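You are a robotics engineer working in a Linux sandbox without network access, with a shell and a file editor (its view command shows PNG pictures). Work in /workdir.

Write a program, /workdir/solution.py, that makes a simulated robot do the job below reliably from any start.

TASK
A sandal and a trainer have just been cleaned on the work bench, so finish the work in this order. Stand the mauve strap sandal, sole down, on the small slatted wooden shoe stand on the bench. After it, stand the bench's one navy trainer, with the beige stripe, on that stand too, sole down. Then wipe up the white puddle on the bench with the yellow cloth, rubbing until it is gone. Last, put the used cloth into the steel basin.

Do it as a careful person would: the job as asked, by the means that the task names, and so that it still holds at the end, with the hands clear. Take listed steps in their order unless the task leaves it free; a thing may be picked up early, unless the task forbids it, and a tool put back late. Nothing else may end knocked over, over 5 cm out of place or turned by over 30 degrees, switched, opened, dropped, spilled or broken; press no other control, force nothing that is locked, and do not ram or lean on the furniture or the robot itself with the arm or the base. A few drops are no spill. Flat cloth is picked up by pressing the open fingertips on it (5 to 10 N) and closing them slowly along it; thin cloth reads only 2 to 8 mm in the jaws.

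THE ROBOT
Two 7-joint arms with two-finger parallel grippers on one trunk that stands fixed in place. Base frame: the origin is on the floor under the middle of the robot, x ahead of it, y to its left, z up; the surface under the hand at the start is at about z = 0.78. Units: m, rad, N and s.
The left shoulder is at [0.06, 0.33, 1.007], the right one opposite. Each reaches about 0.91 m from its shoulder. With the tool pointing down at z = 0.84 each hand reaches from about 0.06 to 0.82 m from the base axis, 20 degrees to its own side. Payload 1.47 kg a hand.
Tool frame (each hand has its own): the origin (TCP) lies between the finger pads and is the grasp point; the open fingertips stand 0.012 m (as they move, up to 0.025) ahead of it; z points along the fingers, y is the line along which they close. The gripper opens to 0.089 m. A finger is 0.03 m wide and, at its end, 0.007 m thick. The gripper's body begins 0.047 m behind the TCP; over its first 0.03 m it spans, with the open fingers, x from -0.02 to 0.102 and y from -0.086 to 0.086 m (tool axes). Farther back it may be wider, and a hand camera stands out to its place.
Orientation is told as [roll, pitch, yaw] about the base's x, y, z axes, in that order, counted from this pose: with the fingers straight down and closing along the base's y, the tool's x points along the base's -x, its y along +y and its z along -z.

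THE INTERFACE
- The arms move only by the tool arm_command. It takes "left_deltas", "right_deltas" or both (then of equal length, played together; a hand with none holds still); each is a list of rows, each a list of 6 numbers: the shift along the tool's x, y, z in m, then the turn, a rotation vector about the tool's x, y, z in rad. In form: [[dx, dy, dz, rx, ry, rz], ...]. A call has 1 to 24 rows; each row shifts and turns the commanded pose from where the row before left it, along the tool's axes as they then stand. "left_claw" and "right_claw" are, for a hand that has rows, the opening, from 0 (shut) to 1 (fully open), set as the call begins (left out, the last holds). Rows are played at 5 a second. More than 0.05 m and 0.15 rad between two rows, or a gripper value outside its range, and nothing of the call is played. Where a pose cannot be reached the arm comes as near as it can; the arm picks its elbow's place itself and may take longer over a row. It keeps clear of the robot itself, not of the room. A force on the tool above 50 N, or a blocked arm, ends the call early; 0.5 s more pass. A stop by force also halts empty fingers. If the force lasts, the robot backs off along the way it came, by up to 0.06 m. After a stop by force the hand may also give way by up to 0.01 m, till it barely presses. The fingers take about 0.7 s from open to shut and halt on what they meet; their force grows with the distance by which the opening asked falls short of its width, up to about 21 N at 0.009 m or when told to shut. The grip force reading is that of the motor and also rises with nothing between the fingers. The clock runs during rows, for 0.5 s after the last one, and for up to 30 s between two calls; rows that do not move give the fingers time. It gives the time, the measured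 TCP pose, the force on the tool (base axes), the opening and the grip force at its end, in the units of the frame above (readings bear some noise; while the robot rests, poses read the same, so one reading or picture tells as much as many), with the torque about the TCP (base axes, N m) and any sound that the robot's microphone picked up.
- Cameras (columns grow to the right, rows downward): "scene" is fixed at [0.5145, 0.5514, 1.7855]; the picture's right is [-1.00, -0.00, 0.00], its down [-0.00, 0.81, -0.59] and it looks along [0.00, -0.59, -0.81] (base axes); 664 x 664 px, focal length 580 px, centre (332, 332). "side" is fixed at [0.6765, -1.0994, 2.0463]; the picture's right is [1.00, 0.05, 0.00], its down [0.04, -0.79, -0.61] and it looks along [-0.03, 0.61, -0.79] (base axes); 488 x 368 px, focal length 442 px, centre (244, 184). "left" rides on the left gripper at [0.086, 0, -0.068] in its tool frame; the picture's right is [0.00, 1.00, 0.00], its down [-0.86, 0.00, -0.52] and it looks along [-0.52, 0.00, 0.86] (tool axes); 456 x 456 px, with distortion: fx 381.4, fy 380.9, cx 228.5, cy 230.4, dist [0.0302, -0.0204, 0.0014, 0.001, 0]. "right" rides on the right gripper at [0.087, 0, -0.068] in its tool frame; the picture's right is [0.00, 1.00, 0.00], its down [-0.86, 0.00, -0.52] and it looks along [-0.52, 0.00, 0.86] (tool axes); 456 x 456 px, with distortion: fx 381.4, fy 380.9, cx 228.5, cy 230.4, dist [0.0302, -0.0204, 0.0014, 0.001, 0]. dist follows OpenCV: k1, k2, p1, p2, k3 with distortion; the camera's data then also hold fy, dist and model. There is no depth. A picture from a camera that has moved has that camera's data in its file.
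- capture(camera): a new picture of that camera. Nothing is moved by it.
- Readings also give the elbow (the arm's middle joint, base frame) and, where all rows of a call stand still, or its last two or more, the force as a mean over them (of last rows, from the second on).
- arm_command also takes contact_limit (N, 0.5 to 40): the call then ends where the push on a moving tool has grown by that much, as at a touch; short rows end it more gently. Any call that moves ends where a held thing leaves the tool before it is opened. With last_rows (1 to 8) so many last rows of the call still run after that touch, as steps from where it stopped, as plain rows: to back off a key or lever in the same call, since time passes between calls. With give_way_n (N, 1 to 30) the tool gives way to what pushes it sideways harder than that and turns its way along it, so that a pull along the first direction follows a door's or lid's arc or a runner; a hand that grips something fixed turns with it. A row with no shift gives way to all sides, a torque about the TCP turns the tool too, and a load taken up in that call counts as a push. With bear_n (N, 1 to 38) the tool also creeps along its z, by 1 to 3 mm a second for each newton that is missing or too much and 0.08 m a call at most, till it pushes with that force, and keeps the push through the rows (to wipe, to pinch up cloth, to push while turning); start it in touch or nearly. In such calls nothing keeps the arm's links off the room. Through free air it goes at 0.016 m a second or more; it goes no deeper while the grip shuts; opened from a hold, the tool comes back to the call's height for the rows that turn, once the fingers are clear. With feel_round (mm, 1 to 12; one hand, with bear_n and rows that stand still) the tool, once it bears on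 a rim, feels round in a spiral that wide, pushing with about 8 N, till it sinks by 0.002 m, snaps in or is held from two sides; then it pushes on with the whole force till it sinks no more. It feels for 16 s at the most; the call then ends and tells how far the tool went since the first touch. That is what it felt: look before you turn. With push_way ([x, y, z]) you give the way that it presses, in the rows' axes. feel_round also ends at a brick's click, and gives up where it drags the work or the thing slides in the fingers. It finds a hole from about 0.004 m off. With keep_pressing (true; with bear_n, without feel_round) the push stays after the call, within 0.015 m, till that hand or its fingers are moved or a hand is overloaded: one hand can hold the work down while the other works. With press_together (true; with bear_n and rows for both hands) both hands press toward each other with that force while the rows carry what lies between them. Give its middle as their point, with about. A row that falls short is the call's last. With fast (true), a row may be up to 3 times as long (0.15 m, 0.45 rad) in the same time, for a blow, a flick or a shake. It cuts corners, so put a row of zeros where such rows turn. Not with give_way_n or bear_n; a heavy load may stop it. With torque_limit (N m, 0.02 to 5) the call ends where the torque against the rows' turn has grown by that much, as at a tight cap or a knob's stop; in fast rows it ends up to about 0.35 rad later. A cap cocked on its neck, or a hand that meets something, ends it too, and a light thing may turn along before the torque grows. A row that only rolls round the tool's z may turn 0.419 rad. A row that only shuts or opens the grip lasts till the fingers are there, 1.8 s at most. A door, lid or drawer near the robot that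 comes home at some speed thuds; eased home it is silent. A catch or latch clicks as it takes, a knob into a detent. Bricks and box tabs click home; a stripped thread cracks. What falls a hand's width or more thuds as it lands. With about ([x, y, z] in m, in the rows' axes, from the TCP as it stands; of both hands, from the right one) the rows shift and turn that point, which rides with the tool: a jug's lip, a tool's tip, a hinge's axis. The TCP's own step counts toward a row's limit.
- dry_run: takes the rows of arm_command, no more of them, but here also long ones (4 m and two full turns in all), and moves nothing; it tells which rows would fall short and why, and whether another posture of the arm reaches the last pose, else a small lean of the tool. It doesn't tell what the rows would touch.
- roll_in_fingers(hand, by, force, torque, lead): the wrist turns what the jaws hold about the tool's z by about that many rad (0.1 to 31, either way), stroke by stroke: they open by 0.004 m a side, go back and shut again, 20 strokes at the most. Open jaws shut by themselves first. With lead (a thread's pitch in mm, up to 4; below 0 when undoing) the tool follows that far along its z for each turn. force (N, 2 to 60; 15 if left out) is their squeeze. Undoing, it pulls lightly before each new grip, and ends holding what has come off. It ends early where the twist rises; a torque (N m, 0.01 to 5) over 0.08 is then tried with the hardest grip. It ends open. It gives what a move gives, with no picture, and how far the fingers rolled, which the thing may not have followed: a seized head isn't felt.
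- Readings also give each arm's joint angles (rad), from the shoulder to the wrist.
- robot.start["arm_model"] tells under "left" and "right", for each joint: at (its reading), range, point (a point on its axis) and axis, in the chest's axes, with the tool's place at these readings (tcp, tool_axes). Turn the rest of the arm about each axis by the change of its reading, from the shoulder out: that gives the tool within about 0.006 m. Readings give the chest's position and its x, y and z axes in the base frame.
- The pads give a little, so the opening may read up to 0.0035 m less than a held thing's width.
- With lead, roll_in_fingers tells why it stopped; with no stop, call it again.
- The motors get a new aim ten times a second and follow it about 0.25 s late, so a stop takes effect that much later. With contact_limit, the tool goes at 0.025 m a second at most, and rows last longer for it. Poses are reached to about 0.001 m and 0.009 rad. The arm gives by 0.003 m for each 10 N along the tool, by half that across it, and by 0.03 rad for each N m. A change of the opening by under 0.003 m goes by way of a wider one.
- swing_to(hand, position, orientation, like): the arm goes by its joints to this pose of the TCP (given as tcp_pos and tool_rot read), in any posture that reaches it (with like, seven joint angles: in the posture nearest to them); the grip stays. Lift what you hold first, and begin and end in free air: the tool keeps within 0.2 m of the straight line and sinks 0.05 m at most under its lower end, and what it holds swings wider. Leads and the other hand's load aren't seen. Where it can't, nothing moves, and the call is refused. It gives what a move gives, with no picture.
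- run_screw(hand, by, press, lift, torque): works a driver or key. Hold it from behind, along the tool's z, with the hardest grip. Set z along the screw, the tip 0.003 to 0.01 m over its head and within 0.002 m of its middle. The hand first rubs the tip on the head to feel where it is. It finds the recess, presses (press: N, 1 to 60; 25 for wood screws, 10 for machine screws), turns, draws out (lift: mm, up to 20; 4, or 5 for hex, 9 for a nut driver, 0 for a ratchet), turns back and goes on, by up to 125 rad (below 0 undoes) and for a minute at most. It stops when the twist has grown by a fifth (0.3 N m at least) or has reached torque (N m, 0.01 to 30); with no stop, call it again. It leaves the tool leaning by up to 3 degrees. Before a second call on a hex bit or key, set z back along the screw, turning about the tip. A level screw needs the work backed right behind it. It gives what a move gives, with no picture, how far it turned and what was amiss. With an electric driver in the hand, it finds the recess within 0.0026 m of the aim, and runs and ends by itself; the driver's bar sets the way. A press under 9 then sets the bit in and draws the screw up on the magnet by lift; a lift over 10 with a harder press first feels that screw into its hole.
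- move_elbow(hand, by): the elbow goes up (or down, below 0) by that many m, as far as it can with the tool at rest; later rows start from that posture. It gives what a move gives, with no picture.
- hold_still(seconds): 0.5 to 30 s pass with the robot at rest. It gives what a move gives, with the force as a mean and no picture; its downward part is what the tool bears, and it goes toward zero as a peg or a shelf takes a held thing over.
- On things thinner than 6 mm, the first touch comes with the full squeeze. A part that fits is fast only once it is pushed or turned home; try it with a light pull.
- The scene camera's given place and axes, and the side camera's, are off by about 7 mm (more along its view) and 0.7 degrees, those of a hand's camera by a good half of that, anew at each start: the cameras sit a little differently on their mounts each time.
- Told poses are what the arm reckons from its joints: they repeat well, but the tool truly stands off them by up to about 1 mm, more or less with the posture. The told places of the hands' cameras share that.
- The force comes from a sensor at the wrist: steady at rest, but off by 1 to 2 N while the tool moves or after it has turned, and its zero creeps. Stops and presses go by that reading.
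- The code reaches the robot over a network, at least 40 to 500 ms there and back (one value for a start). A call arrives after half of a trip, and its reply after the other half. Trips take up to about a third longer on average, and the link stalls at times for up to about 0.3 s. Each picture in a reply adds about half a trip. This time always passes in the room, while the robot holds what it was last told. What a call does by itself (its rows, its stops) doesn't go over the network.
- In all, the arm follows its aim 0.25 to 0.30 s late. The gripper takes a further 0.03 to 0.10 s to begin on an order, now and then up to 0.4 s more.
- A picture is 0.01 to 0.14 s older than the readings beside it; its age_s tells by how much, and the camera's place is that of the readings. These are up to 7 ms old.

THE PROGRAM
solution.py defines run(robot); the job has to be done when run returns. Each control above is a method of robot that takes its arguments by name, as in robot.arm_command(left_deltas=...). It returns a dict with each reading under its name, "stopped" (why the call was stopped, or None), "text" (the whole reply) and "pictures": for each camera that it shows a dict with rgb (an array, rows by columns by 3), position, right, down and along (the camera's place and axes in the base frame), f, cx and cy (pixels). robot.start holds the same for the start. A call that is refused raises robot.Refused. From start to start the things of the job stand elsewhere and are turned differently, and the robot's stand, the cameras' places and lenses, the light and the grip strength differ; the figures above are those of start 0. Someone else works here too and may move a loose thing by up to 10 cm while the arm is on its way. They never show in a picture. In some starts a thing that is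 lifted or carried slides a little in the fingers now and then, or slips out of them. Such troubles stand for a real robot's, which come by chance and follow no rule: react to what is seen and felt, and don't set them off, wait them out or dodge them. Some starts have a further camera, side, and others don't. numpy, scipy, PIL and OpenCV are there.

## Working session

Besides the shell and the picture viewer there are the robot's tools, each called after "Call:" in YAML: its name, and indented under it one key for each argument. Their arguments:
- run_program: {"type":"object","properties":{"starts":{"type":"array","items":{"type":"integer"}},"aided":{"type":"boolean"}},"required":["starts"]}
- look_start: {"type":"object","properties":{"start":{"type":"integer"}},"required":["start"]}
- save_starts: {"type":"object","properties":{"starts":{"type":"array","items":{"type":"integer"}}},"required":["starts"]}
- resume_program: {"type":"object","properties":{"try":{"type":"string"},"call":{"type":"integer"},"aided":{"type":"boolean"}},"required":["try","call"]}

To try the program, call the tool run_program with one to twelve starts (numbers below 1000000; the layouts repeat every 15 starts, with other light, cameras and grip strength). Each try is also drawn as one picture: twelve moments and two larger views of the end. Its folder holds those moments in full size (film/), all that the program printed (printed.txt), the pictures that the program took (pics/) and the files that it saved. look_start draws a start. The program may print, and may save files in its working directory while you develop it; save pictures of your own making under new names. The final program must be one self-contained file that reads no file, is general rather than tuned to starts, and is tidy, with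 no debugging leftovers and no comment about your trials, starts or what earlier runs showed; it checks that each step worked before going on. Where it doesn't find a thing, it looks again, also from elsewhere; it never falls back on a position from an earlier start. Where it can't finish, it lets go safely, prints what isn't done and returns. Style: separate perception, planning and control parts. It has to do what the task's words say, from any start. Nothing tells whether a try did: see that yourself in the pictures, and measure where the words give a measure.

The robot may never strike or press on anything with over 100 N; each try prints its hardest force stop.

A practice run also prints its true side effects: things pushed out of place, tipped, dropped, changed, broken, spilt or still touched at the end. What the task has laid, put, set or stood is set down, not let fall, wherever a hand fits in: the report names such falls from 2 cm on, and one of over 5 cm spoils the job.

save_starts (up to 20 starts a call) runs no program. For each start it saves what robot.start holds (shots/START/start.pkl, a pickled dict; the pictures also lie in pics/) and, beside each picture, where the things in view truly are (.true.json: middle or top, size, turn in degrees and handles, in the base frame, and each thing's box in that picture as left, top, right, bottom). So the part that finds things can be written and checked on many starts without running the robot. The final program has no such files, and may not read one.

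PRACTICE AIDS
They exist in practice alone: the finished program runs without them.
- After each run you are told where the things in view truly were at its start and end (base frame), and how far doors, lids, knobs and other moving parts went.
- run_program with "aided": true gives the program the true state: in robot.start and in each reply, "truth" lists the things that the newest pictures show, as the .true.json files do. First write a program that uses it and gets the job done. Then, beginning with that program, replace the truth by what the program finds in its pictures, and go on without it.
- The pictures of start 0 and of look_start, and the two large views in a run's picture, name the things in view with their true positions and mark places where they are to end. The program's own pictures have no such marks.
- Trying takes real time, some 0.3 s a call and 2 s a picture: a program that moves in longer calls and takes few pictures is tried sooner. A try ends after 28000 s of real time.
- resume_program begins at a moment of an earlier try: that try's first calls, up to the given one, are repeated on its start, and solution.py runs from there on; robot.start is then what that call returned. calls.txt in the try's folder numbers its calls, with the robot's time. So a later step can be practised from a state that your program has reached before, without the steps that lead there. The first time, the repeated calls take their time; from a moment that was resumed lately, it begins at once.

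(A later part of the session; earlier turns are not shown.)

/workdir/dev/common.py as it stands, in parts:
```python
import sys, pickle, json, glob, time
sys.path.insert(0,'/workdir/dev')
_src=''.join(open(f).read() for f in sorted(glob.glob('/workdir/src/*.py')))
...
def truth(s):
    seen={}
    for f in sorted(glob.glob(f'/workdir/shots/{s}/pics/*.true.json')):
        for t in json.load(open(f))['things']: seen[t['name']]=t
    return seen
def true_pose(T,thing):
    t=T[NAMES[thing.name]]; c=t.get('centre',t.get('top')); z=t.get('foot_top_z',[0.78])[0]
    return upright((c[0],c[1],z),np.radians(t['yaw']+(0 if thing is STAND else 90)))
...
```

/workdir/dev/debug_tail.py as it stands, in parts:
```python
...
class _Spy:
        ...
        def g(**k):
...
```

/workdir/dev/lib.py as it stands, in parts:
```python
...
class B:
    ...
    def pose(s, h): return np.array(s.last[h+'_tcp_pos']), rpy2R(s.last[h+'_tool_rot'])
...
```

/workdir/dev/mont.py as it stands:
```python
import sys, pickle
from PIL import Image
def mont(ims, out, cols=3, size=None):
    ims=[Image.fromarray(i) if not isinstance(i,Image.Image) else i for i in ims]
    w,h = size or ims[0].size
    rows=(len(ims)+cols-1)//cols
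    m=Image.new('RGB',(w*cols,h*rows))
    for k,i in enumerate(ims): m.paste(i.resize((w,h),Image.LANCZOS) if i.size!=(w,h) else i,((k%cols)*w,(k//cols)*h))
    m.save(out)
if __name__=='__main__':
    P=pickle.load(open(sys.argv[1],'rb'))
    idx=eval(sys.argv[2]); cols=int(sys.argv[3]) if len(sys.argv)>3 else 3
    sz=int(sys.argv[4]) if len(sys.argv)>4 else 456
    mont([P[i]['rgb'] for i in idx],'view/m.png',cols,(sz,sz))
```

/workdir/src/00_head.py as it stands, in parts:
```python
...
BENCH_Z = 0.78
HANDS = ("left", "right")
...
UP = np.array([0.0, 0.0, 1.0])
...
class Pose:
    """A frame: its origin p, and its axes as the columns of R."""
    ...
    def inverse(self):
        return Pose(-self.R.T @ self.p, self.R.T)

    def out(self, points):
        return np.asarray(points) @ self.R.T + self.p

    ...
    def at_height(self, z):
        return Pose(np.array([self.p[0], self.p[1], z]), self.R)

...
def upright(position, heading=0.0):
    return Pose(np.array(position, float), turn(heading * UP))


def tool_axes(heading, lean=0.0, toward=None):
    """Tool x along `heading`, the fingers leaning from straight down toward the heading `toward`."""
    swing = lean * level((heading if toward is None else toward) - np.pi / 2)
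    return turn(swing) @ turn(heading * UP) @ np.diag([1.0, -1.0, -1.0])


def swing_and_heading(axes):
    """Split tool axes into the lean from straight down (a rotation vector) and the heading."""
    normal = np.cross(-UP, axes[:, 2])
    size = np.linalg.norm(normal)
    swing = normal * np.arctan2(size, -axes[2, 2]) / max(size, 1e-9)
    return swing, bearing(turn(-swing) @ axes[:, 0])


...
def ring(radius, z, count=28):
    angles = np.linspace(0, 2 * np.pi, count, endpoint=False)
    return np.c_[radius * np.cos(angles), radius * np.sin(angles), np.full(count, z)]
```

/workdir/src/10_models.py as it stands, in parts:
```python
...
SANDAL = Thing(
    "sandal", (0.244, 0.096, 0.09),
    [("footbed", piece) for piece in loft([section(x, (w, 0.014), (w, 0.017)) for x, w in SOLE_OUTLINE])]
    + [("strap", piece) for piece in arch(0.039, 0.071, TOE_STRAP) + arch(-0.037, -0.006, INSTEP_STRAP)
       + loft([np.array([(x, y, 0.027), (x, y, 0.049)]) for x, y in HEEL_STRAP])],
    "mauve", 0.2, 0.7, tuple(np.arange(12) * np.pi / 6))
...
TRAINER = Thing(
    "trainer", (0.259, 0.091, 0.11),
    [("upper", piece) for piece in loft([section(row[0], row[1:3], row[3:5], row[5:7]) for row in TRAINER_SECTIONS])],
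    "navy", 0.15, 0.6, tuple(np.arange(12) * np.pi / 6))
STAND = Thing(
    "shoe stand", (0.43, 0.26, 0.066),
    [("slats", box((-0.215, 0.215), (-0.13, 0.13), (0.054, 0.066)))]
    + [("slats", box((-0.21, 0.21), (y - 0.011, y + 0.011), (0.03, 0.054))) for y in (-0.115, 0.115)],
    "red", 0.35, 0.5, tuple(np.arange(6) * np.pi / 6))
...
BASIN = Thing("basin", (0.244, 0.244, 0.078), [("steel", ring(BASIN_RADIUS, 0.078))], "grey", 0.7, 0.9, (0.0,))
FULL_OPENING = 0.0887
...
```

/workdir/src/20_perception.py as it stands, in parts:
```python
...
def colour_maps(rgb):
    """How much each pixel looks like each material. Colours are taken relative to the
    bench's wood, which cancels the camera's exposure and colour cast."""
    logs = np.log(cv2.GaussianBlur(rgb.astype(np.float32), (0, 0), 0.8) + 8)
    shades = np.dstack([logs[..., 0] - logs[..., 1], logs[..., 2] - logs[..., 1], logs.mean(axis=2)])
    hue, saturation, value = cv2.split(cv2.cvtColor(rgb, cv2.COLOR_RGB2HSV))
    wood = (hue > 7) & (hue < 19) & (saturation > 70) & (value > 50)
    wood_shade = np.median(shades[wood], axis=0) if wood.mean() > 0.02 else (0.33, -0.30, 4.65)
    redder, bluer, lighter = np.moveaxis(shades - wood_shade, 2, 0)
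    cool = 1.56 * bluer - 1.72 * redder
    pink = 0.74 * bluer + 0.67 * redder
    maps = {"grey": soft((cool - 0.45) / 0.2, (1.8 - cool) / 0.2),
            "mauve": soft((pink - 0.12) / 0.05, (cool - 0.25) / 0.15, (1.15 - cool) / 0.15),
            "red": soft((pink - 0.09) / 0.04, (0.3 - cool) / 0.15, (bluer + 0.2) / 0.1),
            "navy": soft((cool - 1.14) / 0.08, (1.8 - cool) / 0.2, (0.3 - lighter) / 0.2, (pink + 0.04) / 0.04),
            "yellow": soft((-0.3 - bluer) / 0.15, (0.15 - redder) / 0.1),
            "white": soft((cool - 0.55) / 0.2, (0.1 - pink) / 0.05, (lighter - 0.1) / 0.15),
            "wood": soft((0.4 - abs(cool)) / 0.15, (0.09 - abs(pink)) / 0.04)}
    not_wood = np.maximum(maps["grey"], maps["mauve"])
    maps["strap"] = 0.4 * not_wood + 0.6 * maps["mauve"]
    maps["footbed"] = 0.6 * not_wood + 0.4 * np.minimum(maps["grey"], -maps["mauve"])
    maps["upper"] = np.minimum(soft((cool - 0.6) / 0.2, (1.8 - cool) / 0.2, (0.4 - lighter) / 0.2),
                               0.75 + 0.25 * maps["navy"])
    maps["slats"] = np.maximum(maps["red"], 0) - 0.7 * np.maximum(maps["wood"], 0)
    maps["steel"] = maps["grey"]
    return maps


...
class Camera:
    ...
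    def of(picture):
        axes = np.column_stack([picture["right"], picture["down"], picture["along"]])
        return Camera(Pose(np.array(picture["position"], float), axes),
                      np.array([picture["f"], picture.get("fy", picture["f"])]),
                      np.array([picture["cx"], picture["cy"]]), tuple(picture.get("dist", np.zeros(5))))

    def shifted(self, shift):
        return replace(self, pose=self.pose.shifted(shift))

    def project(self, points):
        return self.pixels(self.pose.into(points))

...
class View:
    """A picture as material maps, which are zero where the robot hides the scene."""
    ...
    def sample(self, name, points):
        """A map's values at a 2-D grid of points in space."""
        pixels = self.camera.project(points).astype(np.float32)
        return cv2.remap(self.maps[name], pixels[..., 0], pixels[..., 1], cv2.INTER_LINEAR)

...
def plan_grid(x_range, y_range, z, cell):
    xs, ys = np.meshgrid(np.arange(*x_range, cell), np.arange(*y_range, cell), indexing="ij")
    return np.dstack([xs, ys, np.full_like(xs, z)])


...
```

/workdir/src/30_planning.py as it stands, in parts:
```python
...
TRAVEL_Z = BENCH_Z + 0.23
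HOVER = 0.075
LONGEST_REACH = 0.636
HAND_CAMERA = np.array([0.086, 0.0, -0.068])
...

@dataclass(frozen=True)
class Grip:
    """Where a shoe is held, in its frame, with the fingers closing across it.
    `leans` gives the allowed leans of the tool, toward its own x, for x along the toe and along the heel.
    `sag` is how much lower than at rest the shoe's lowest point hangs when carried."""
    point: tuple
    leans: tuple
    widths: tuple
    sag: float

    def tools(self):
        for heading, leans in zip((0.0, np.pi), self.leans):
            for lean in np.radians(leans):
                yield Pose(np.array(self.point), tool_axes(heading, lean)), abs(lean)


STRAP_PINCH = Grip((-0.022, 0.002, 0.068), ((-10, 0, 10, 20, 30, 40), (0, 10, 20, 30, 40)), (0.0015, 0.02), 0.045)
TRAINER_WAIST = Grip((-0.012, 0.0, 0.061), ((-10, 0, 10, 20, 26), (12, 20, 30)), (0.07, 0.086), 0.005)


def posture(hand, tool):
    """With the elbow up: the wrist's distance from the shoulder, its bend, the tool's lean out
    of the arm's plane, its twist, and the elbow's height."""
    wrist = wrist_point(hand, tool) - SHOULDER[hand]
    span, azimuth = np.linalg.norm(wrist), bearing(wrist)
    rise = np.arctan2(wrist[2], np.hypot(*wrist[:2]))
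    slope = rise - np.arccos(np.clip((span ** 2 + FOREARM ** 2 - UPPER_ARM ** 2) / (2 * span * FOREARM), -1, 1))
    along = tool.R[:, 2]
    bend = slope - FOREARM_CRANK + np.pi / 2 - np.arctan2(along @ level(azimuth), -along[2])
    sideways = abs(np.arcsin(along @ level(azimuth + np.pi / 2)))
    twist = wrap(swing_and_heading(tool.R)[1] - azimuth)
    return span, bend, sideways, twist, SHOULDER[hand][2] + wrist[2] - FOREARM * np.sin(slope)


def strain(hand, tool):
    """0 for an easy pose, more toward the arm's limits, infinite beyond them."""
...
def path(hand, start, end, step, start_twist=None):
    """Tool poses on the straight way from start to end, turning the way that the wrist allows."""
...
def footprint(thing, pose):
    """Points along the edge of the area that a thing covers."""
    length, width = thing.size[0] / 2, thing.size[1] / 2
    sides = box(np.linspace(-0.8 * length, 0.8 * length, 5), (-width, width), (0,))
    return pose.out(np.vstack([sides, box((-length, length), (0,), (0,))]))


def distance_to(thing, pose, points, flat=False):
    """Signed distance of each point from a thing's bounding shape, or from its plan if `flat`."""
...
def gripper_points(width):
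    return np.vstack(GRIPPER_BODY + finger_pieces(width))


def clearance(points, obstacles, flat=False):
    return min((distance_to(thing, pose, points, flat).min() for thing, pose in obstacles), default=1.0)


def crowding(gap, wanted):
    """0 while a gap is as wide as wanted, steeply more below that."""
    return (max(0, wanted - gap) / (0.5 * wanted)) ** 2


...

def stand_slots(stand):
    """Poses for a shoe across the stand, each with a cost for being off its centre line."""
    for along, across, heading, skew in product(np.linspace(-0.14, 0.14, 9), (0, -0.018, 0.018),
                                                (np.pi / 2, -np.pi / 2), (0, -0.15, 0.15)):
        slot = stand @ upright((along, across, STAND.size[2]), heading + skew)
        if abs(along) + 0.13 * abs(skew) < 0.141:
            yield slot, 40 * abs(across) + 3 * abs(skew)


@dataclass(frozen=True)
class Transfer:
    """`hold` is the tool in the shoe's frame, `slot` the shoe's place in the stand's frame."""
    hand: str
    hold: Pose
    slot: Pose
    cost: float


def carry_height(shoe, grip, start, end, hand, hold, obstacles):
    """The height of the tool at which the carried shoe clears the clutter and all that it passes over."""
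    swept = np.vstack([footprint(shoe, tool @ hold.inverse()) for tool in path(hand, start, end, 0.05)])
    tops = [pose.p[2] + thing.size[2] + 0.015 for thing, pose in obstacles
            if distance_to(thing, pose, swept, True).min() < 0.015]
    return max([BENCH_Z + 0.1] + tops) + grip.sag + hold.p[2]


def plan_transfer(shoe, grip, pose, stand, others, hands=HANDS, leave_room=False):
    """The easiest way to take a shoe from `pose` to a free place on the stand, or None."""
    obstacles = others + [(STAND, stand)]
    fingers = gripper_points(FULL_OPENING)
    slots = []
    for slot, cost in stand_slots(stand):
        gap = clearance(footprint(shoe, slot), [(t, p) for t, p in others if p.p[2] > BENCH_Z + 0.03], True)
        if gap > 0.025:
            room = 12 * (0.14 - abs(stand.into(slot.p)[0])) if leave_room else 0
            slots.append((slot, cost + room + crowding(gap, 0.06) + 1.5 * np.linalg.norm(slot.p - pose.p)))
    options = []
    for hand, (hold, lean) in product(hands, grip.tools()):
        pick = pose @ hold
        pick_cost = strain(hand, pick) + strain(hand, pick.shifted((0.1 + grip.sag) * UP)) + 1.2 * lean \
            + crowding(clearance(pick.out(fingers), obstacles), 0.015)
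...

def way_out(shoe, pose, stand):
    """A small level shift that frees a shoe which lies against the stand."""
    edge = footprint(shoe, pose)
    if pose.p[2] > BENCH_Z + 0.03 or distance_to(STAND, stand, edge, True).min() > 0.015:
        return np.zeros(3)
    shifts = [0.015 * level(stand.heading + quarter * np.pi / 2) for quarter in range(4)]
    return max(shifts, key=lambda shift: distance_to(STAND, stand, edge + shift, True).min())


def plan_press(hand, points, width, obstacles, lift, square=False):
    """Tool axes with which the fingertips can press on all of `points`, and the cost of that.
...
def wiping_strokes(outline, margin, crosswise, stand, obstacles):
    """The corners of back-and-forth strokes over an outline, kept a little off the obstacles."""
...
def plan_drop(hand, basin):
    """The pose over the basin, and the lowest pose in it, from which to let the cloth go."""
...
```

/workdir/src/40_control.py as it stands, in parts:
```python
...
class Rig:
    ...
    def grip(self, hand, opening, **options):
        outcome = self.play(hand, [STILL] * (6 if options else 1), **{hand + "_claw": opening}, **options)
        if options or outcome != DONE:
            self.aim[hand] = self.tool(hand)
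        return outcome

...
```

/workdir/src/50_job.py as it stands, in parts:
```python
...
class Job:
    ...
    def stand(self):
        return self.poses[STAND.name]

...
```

View /workdir/view/m.png

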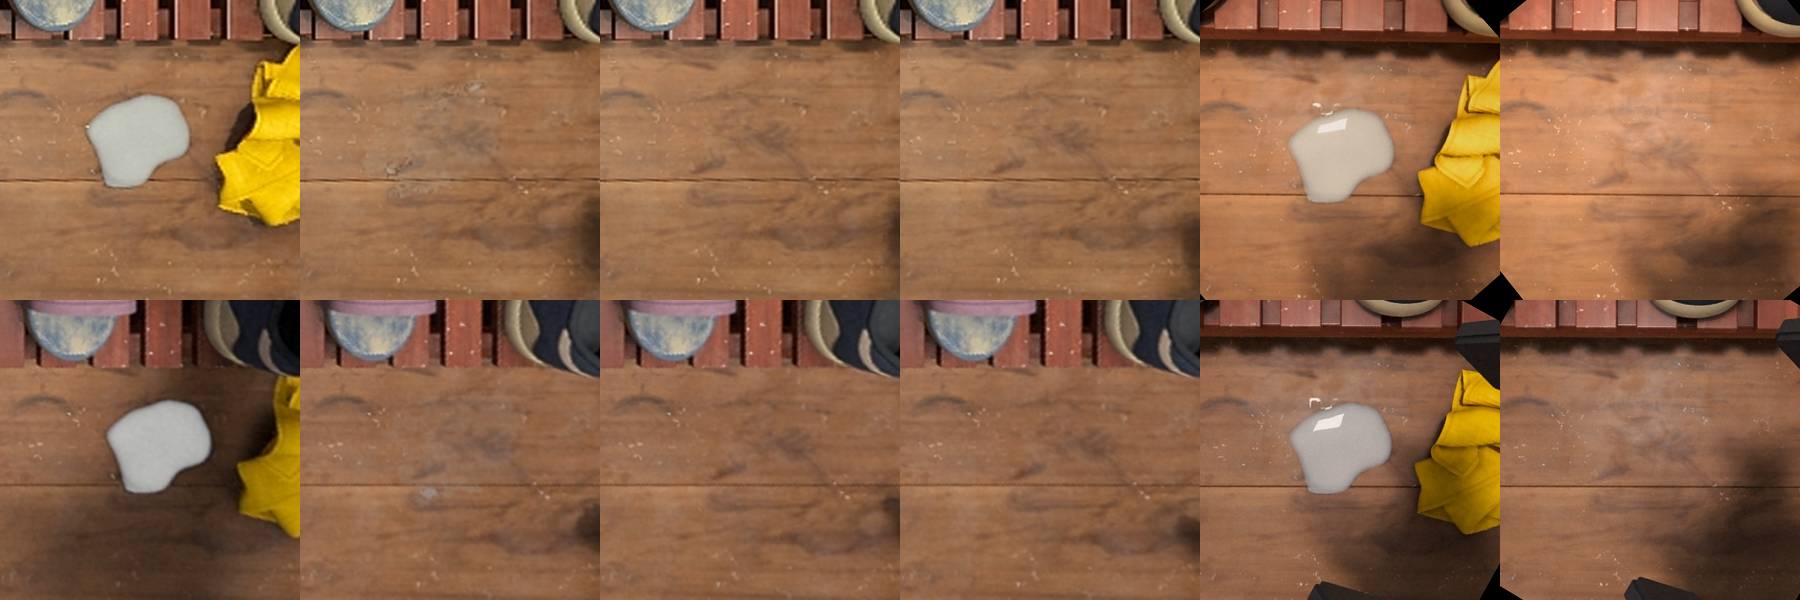

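```bash
cd /workdir && python3 - <<'E'
p='src/30_planning.py'; s=open(p).read()
a=s.index('@dataclass(frozen=True)\nclass Grip:'); b=s.index('def posture(')
s=s[:a]+'''@dataclass(frozen=True)
class Grip:
    """Where a shoe is held, in its frame, with the fingers closing across it.
    `leans` gives the allowed leans (degrees) of the tool toward its own x, for x along the toe and along
    the heel, and `flex` how much the lean may change on the way. `widths` bounds the opening in a
    sound hold. `sag` is how much lower than at rest the shoe's lowest point hangs when carried."""
    point: tuple
    leans: tuple
    flex: float
    widths: tuple
    sag: float

    def tool(self, backward, lean):
        return Pose(np.array(self.point), tool_axes(np.pi * backward, np.radians(lean)))


STRAP_PINCH = Grip((-0.022, 0.002, 0.068), ((-10, 0, 10, 20, 30, 40), (0, 10, 20, 30, 40, 48)), 20, (0.0015, 0.02), 0.045)
TRAINER_WAIST = Grip((-0.012, 0.0, 0.061), ((-10, 0, 10, 20, 26), (12, 20, 30)), 0, (0.07, 0.086), 0.005)


'''+s[b:]
a=s.index('def stand_slots('); b=s.index('def way_out(')
s=s[:a]+'''def stand_slots(stand):
    """Poses for a shoe across the stand, each with a cost for being near its edges."""
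    for along, across, heading, skew in product(np.linspace(-0.15, 0.15, 11), (0, -0.015, 0.015, -0.028, 0.028),
                                                (np.pi / 2, -np.pi / 2), (0, -0.15, 0.15)):
        slot = stand @ upright((along, across, STAND.size[2]), heading + skew)
        if abs(along) + 0.13 * abs(skew) < 0.151 and across * stand.R[0, 1] <= 0:
            yield slot, 25 * abs(across) + 1500 * across ** 2 + 3 * abs(skew) + 25 * along ** 2


@dataclass(frozen=True)
class Transfer:
    """`hold` and `release` are the tool in the shoe's frame as it is taken and as it is set down,
    `slot` is the shoe's place in the stand's frame."""
    hand: str
    grip: Grip
    hold: Pose
    release: Pose
    slot: Pose
    cost: float


def carry_path(shoe, plan, start, end, obstacles):
    """Tool poses from over `start` to over `end` that keep the shoe just clear of all that it passes."""
    way = [start] + path(plan.hand, start, end, 0.025)
    places = np.array([tool.p[:2] for tool in way])
    lowest = []
    for tool in way:
        hanging = upright(tool.p, swing_and_heading(tool.R)[1] - swing_and_heading(plan.hold.R)[1])
        edge = footprint(shoe, hanging @ upright(-plan.hold.p))
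        tops = [pose.p[2] + thing.size[2] + 0.015 for thing, pose in obstacles
                if distance_to(thing, pose, edge, True).min() < 0.025]
        if np.linalg.norm((tool.p - end.p)[:2]) > 0.06:
            tops.append(CLUTTER_Z)
        lowest.append(max(tops, default=CLUTTER_Z) + plan.grip.sag + plan.hold.p[2])
    ramps = np.array(lowest) - 0.7 * np.linalg.norm(places[:, None] - places, axis=2)
    return [tool.at_height(z) for tool, z in zip(way, ramps.max(axis=1))]


def transfer_options(shoe, grip, pose, stand, others, hands):
    """Ways to take a shoe from `pose` to a free place on the stand, costed by their two ends alone."""
    gripper = gripper_points(FULL_OPENING)
    shelved = [(thing, place) for thing, place in others if place.p[2] > BENCH_Z + 0.03]
    slots = []
    for slot, cost in stand_slots(stand):
        gap = clearance(footprint(shoe, slot), shelved, True)
        if gap > 0.025:
            slots.append((slot, cost + crowding(gap, 0.06) + 1.5 * np.linalg.norm(slot.p - pose.p)))
    for hand, backward in product(hands, (0, 1)):
        picks = {}
        for lean in grip.leans[backward]:
            pick = pose @ grip.tool(backward, lean)
            cost = strain(hand, pick) + strain(hand, pick.shifted((0.1 + grip.sag) * UP)) + 0.02 * abs(lean) \\
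                + crowding(clearance(pick.out(gripper), others + [(STAND, stand)]), 0.015)
            if np.isfinite(cost):
                picks[lean] = cost, posture(hand, pick)[3]
        for last_lean in grip.leans[backward]:
            firsts = [(cost + 0.04 * abs(lean - last_lean), twist, lean) for lean, (cost, twist) in picks.items()
                      if abs(lean - last_lean) <= grip.flex]
            if not firsts:
                continue
            pick_cost, twist, lean = min(firsts)
            hold, release = grip.tool(backward, lean), grip.tool(backward, last_lean)
            for slot, slot_cost in slots:
                place = slot @ release
                cost = pick_cost + slot_cost + strain(hand, place.shifted((grip.sag + 0.015) * UP))
                if np.isfinite(cost):
                    cost += strain(hand, place) + crowding(clearance(place.out(gripper), others), 0.02) \\
                        + 0.3 * abs(posture(hand, place)[3] - twist)
                    yield Transfer(hand, grip, hold, release, stand.inverse() @ slot, cost)


def plan_transfer(shoe, grip, pose, stand, others, hands=HANDS, slot_cost=lambda slot: 0.0):
    """The easiest way to take a shoe to the stand, or None. `slot_cost` rates a place by the room it leaves."""
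    options = [replace(option, cost=option.cost + slot_cost(option.slot))
               for option in transfer_options(shoe, grip, pose, stand, others, hands)]
    best = None
    for option in sorted(options, key=lambda option: option.cost):
        if best is not None and option.cost > best.cost:
            break
        way = carry_path(shoe, option, pose @ option.hold, stand @ option.slot @ option.release, others + [(STAND, stand)])
        cost = option.cost + 0.3 * max(strain(option.hand, tool) for tool in way[::2])
        if cost < (np.inf if best is None else best.cost):
            best = replace(option, cost=cost)
    return best


def room_for(shoe, grip, pose, stand):
    """A function that tells how hard it is to bring this shoe once another one stands in a given slot."""
    easiest = {}
    for option in transfer_options(shoe, grip, pose, stand, [], HANDS):
        along = round(option.slot.p[0], 3)
        easiest[along] = min(option.cost, easiest.get(along, np.inf))
    return lambda slot: min([20.0] + [cost + 3 * crowding(abs(along - slot.p[0]) - 0.1, 0.07) for along, cost in easiest.items()])


'''+s[b:]
s=s.replace("HOVER = 0.075\n","CLUTTER_Z = BENCH_Z + 0.1\nHOVER = 0.075\n")
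open(p,'w').write(s)
E
cd dev && cat > t_plan.py <<'E'
from common import *
def f(w):
    if w is None: return 'None'
    L=lambda h:np.degrees(swing_and_heading(h.R)[0][1])
    return f'{w.hand[0]} hd{np.degrees(swing_and_heading(w.hold.R)[1]):4.0f} ln{L(w.hold):4.0f}>{L(w.release):4.0f} slot {np.round(w.slot.p[:2],3)} {np.degrees(w.slot.heading):.0f} c{w.cost:.1f}'
for s in range(15):
    T=truth(s); st=true_pose(T,STAND); sa=true_pose(T,SANDAL); tr=true_pose(T,TRAINER); ba=true_pose(T,BASIN); t0=time.time()
    a=plan_transfer(SANDAL,STRAP_PINCH,sa,st,[(TRAINER,tr),(BASIN,ba)],slot_cost=room_for(TRAINER,TRAINER_WAIST,tr,st))
    b=plan_transfer(TRAINER,TRAINER_WAIST,tr,st,[(SANDAL,st@a.slot),(BASIN,ba)])
    ob=[(SANDAL,st@a.slot),(TRAINER,st@b.slot),(BASIN,ba),(STAND,st)]
    c=np.array(T['yellow cloth']['centre']); c[2]=BENCH_Z; pud=ring(0.05,0)+st.p+[-0.222,0.01,0]
    w=wiping_strokes(pud,0.015,0,st,ob); g=lambda r:f'{r[0]:.1f} {np.degrees(np.linalg.norm(swing_and_heading(r[1])[0])):.0f} {np.degrees(swing_and_heading(r[1])[1]):.0f}'
    d=plan_drop('right',ba)
    print(s,f(a),'|',f(b),'|',g(plan_press('right',[c],FULL_OPENING,ob,0.2,True)),'|',g(plan_press('right',w,0,ob,0.15)),'|',g((d[0],d[2].R)),np.round(d[2].p-ba.p,3),f'{time.time()-t0:.1f}s')
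E
python3 t_plan.py
```

```text
0 l hd 180 ln  10>  10 slot [-0.12  0.  ] -90 c1.8 | r hd   0 ln  -0>  -0 slot [0.03 0.  ] 90 c0.8 | 0.1 0 53 | 1.0 8 86 | 0.7 20 -15 [-0.007  0.002  0.045] 1.3s
1 l hd 180 ln  -0>  -0 slot [-0.12  0.  ] -90 c1.8 | l hd   0 ln  -0>  -0 slot [0.03 0.  ] 90 c0.7 | 0.1 0 52 | 1.3 16 91 | 0.7 20 6 [-0.007 -0.001  0.045] 0.8s
2 l hd 180 ln  10>  30 slot [-0.15  0.  ] -90 c3.3 | r hd   0 ln  -0>  -0 slot [0.03 0.  ] 90 c0.7 | 0.1 0 -59 | 1.0 8 82 | 1.5 30 -20 [-0.009  0.003  0.047] 0.9s
3 l hd 180 ln  10>  20 slot [-0.12  0.  ] -90 c2.3 | r hd   0 ln  -0>  -0 slot [0.03 0.  ] 90 c0.7 | 0.1 0 54 | 0.9 8 91 | 0.0 0 -21 [0.   0.   0.04] 1.1s
4 l hd 180 ln  10>  30 slot [-0.12  0.  ] -90 c3.6 | r hd  -0 ln -20> -20 slot [0.06 0.  ] 90 c1.4 | 0.1 0 63 | 0.8 8 94 | 0.0 0 -7 [0.   0.   0.04] 0.7s
5 l hd 180 ln  30>  48 slot [-0.15  0.  ] -90 c9.0 | r hd   0 ln -26> -26 slot [ 0.15  -0.015] 90 c3.8 | 0.8 0 135 | 1.3 16 74 | 0.4 10 -7 [-0.003  0.     0.043] 0.5s
6 l hd 180 ln  -0>  -0 slot [0.06 0.  ] -90 c2.0 | l hd   0 ln  -0>  -0 slot [-0.09  0.  ] 90 c0.7 | 0.1 0 52 | 1.3 16 91 | 1.2 25 12 [-0.008 -0.002  0.045] 0.8s
7 l hd   0 ln -10> -20 slot [-0.15  0.  ] 90 c2.5 | r hd   0 ln  -0>  -0 slot [0.03 0.  ] 90 c0.7 | 0.1 0 -59 | 1.0 8 82 | 2.2 40 -19 [-0.012  0.004  0.065] 1.2s
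8 l hd 180 ln  30>  48 slot [ 0.03  -0.015] -99 c10.6 | l hd   0 ln -26> -26 slot [-0.15  -0.015] 90 c3.9 | 0.2 0 54 | 2.0 24 81 | 1.1 25 5 [-0.008 -0.001  0.045] 0.5s
9 l hd 180 ln  10>  10 slot [-0.15  0.  ] -90 c2.2 | l hd   0 ln  -0>  -0 slot [0. 0.] 90 c0.6 | 0.0 0 59 | 2.0 24 84 | 0.8 20 6 [-0.007 -0.001  0.045] 1.0s
10 l hd   0 ln  -0>  -0 slot [-0.12  0.  ] 90 c1.8 | r hd   0 ln  -0>  -0 slot [0.03 0.  ] 90 c0.8 | 0.1 0 53 | 1.0 8 86 | 0.8 20 -13 [-0.007  0.002  0.045] 1.1s
11 l hd   0 ln -10> -10 slot [-0.15  0.  ] 90 c2.2 | r hd   0 ln -10> -10 slot [0. 0.] 90 c0.9 | 0.1 0 59 | 0.8 8 93 | 0.0 0 -11 [0.   0.   0.04] 1.1s
12 l hd 180 ln  20>  20 slot [-0.12  0.  ] -90 c2.4 | l hd   0 ln  -0>  -0 slot [0.03 0.  ] 90 c0.7 | 0.1 0 52 | 1.3 16 91 | 0.3 5 7 [-0.002 -0.     0.042] 0.7s
13 l hd 180 ln  -0>  -0 slot [0.06 0.  ] -90 c1.7 | l hd   0 ln  -0>  -0 slot [-0.09  0.  ] 90 c0.7 | 0.0 0 59 | 1.1 8 86 | 0.6 15 2 [-0.005 -0.     0.044] 0.9s
14 l hd   0 ln -10> -10 slot [-0.15  0.  ] 90 c2.2 | r hd   0 ln -10> -10 slot [0. 0.] 90 c0.9 | 0.1 0 59 | 0.8 8 93 | 1.5 30 -20 [-0.009  0.003  0.047] 0.9s
```

```bash
cd /workdir && python3 - <<'E'
p='src/20_perception.py'; s=open(p).read()
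s=s.replace('''    maps["steel"] = maps["grey"]
''','''    maps["steel"] = maps["grey"]
    maps["milky"] = (cool + 0.8 * np.clip(lighter, -0.6, 0.6)).astype(np.float32)
''')
open(p,'w').write(s)
E
python3 - <<'E'
import pickle,sys,numpy as np
sys.path.insert(0,'/workdir/dev')
from common import *
ims=[]
for r,(sx,sy) in (('005_start0',(0.657,-0.025)),('005_start1',(0.607,0.225))):
    P=pickle.load(open(f'/workdir/runs/{r}/pics.pkl','rb'))
    c=np.array([sx-0.222,sy+0.01]); g=plan_grid((c[0]-0.1,c[0]+0.1),(c[1]-0.1,c[1]+0.1),BENCH_Z,0.002)[:100,:100]
    M={}
    for i in (0,21,22,23):
        p=P[i]; v=View(p['rgb'],Camera.of(p),[]); m=v.sample('milky',g); M[i]=cv2.GaussianBlur(m,(0,0),1.2)
    def show(m,k=400): return np.repeat(np.clip(128+k*m,0,255).astype(np.uint8)[::-1,::-1,None],3,2)
    for i in (0,21,22,23): ims.append(show(M[i]-np.median(M[i])))
    for a,b in ((21,22),(22,23),(23,0)):
        d=M[a]-M[b]; d-=np.median(d); ims.append(show(d)); print(r,a,b,np.round(np.percentile(d,[0,1,50,99,100]),3))
    for i in (21,22,23): print(i, np.round(np.percentile(M[i]-np.median(M[i]),[0,1,50,99,100]),3))
mont(ims,'/workdir/view/m.png',7,(260,260))
E
```

```text
005_start0 21 22 [-0.056 -0.037  0.     0.334  0.537]
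005_start0 22 23 [-0.045 -0.029  0.     0.033  0.049]
005_start0 23 0 [-1.473 -1.398  0.     3.726  4.397]
21 [-0.361 -0.303  0.     0.327  0.505]
22 [-0.314 -0.248  0.     0.205  0.247]
23 [-0.297 -0.242 -0.     0.21   0.267]
005_start1 21 22 [-0.065 -0.046  0.     0.361  0.689]
005_start1 22 23 [-0.058 -0.037  0.     0.04   0.064]
005_start1 23 0 [-1.582 -1.52   0.     2.066  3.954]
21 [-1.104 -0.469  0.     0.717  1.351]
22 [-1.038 -0.395  0.     0.762  1.416]
23 [-1.047 -0.378  0.     0.744  1.42 ]
```

View /workdir/view/m.png

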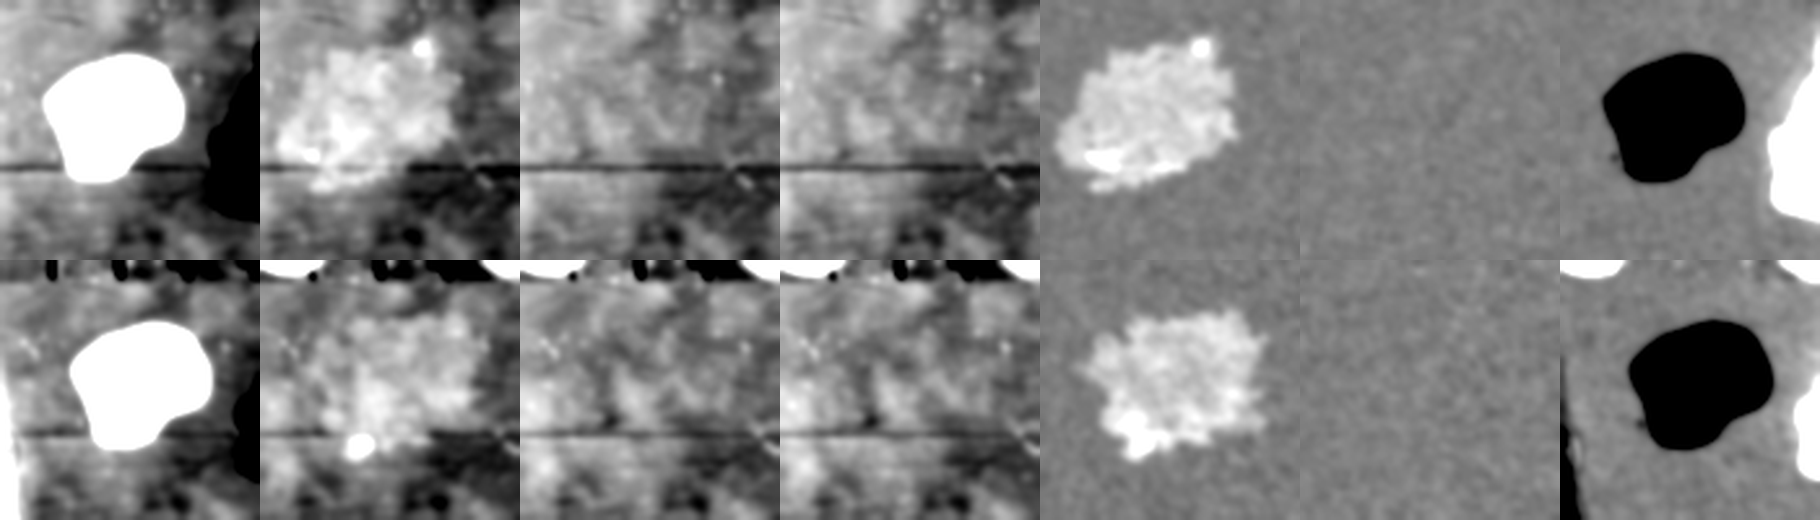

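```bash
cd /workdir && python3 - <<'E'
import pickle,sys,numpy as np
sys.path.insert(0,'/workdir/dev')
from common import *
ims=[]
def sh(rgb):
    logs = np.log(cv2.GaussianBlur(rgb.astype(np.float32), (0, 0), 0.8) + 8)
    return 1.56*(logs[...,2]-logs[...,1])-1.72*(logs[...,0]-logs[...,1]), logs.mean(2)
for r,(sx,sy) in (('005_start0',(0.657,-0.025)),('005_start1',(0.607,0.225))):
    P=pickle.load(open(f'/workdir/runs/{r}/pics.pkl','rb'))
    c=np.array([sx-0.222,sy+0.01]); g=plan_grid((c[0]-0.13,c[0]+0.13),(c[1]-0.13,c[1]+0.13),BENCH_Z,0.002)[:130,:130]
    for k in (0,0.25):
        M={}
        for i in (0,13,14,21,22,23,24):
            p=P[i]; cool,li=sh(p['rgb']); px=Camera.of(p).project(g).astype(np.float32); m=cv2.remap(cool+k*li,px[...,0],px[...,1],1); M[i]=cv2.GaussianBlur(m,(0,0),1.2)
        def show(m,k=500): return np.repeat(np.clip(128+k*m,0,255).astype(np.uint8)[::-1,::-1,None],3,2)
        for a,b in ((21,22),(22,23),(23,0),(13,0),(23,24),(21,0)):
            d=M[a]-M[b]; d-=np.median(d); ims.append(show(d)); print(r,k,a,b,np.round(np.percentile(d,[0,1,50,99,100]),3))
mont(ims,'/workdir/view/m.png',6,(260,260))
E
```

```text
005_start0 0 21 22 [-0.041 -0.023  0.     0.227  0.42 ]
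005_start0 0 22 23 [-0.052 -0.023  0.     0.023  0.04 ]
005_start0 0 23 0 [-1.37  -1.205  0.     3.889  4.14 ]
005_start0 0 13 0 [-1.37  -1.199  0.     0.473  1.146]
005_start0 0 23 24 [-0.064 -0.023  0.     0.022  0.042]
005_start0 0 21 0 [-1.372 -1.209  0.     3.888  4.123]
005_start0 0.25 21 22 [-0.053 -0.032  0.     0.247  0.459]
005_start0 0.25 22 23 [-0.056 -0.025  0.     0.026  0.043]
005_start0 0.25 23 0 [-1.215 -1.126  0.     3.988  4.229]
005_start0 0.25 13 0 [-1.205 -0.839  0.     0.445  1.333]
005_start0 0.25 23 24 [-0.07  -0.031  0.     0.025  0.049]
005_start0 0.25 21 0 [-1.204 -0.945  0.     3.984  4.224]
005_start1 0 21 22 [-0.048 -0.03   0.     0.246  0.533]
005_start1 0 22 23 [-0.07  -0.028  0.     0.029  0.06 ]
005_start1 0 23 0 [-1.517 -1.459  0.     3.937  4.129]
005_start1 0 13 0 [-1.509 -1.472  0.     1.487  1.961]
005_start1 0 23 24 [-0.061 -0.029  0.     0.031  0.097]
005_start1 0 21 0 [-1.515 -1.464  0.     3.93   4.12 ]
005_start1 0.25 21 22 [-0.108 -0.037  0.     0.268  0.583]
005_start1 0.25 22 23 [-0.086 -0.031  0.     0.034  0.068]
005_start1 0.25 23 0 [-1.386 -1.317  0.     4.015  4.224]
005_start1 0.25 13 0 [-1.396 -1.331 -0.     1.548  2.215]
005_start1 0.25 23 24 [-0.073 -0.035  0.     0.034  0.112]
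005_start1 0.25 21 0 [-1.387 -1.319  0.     4.009  4.213]
```

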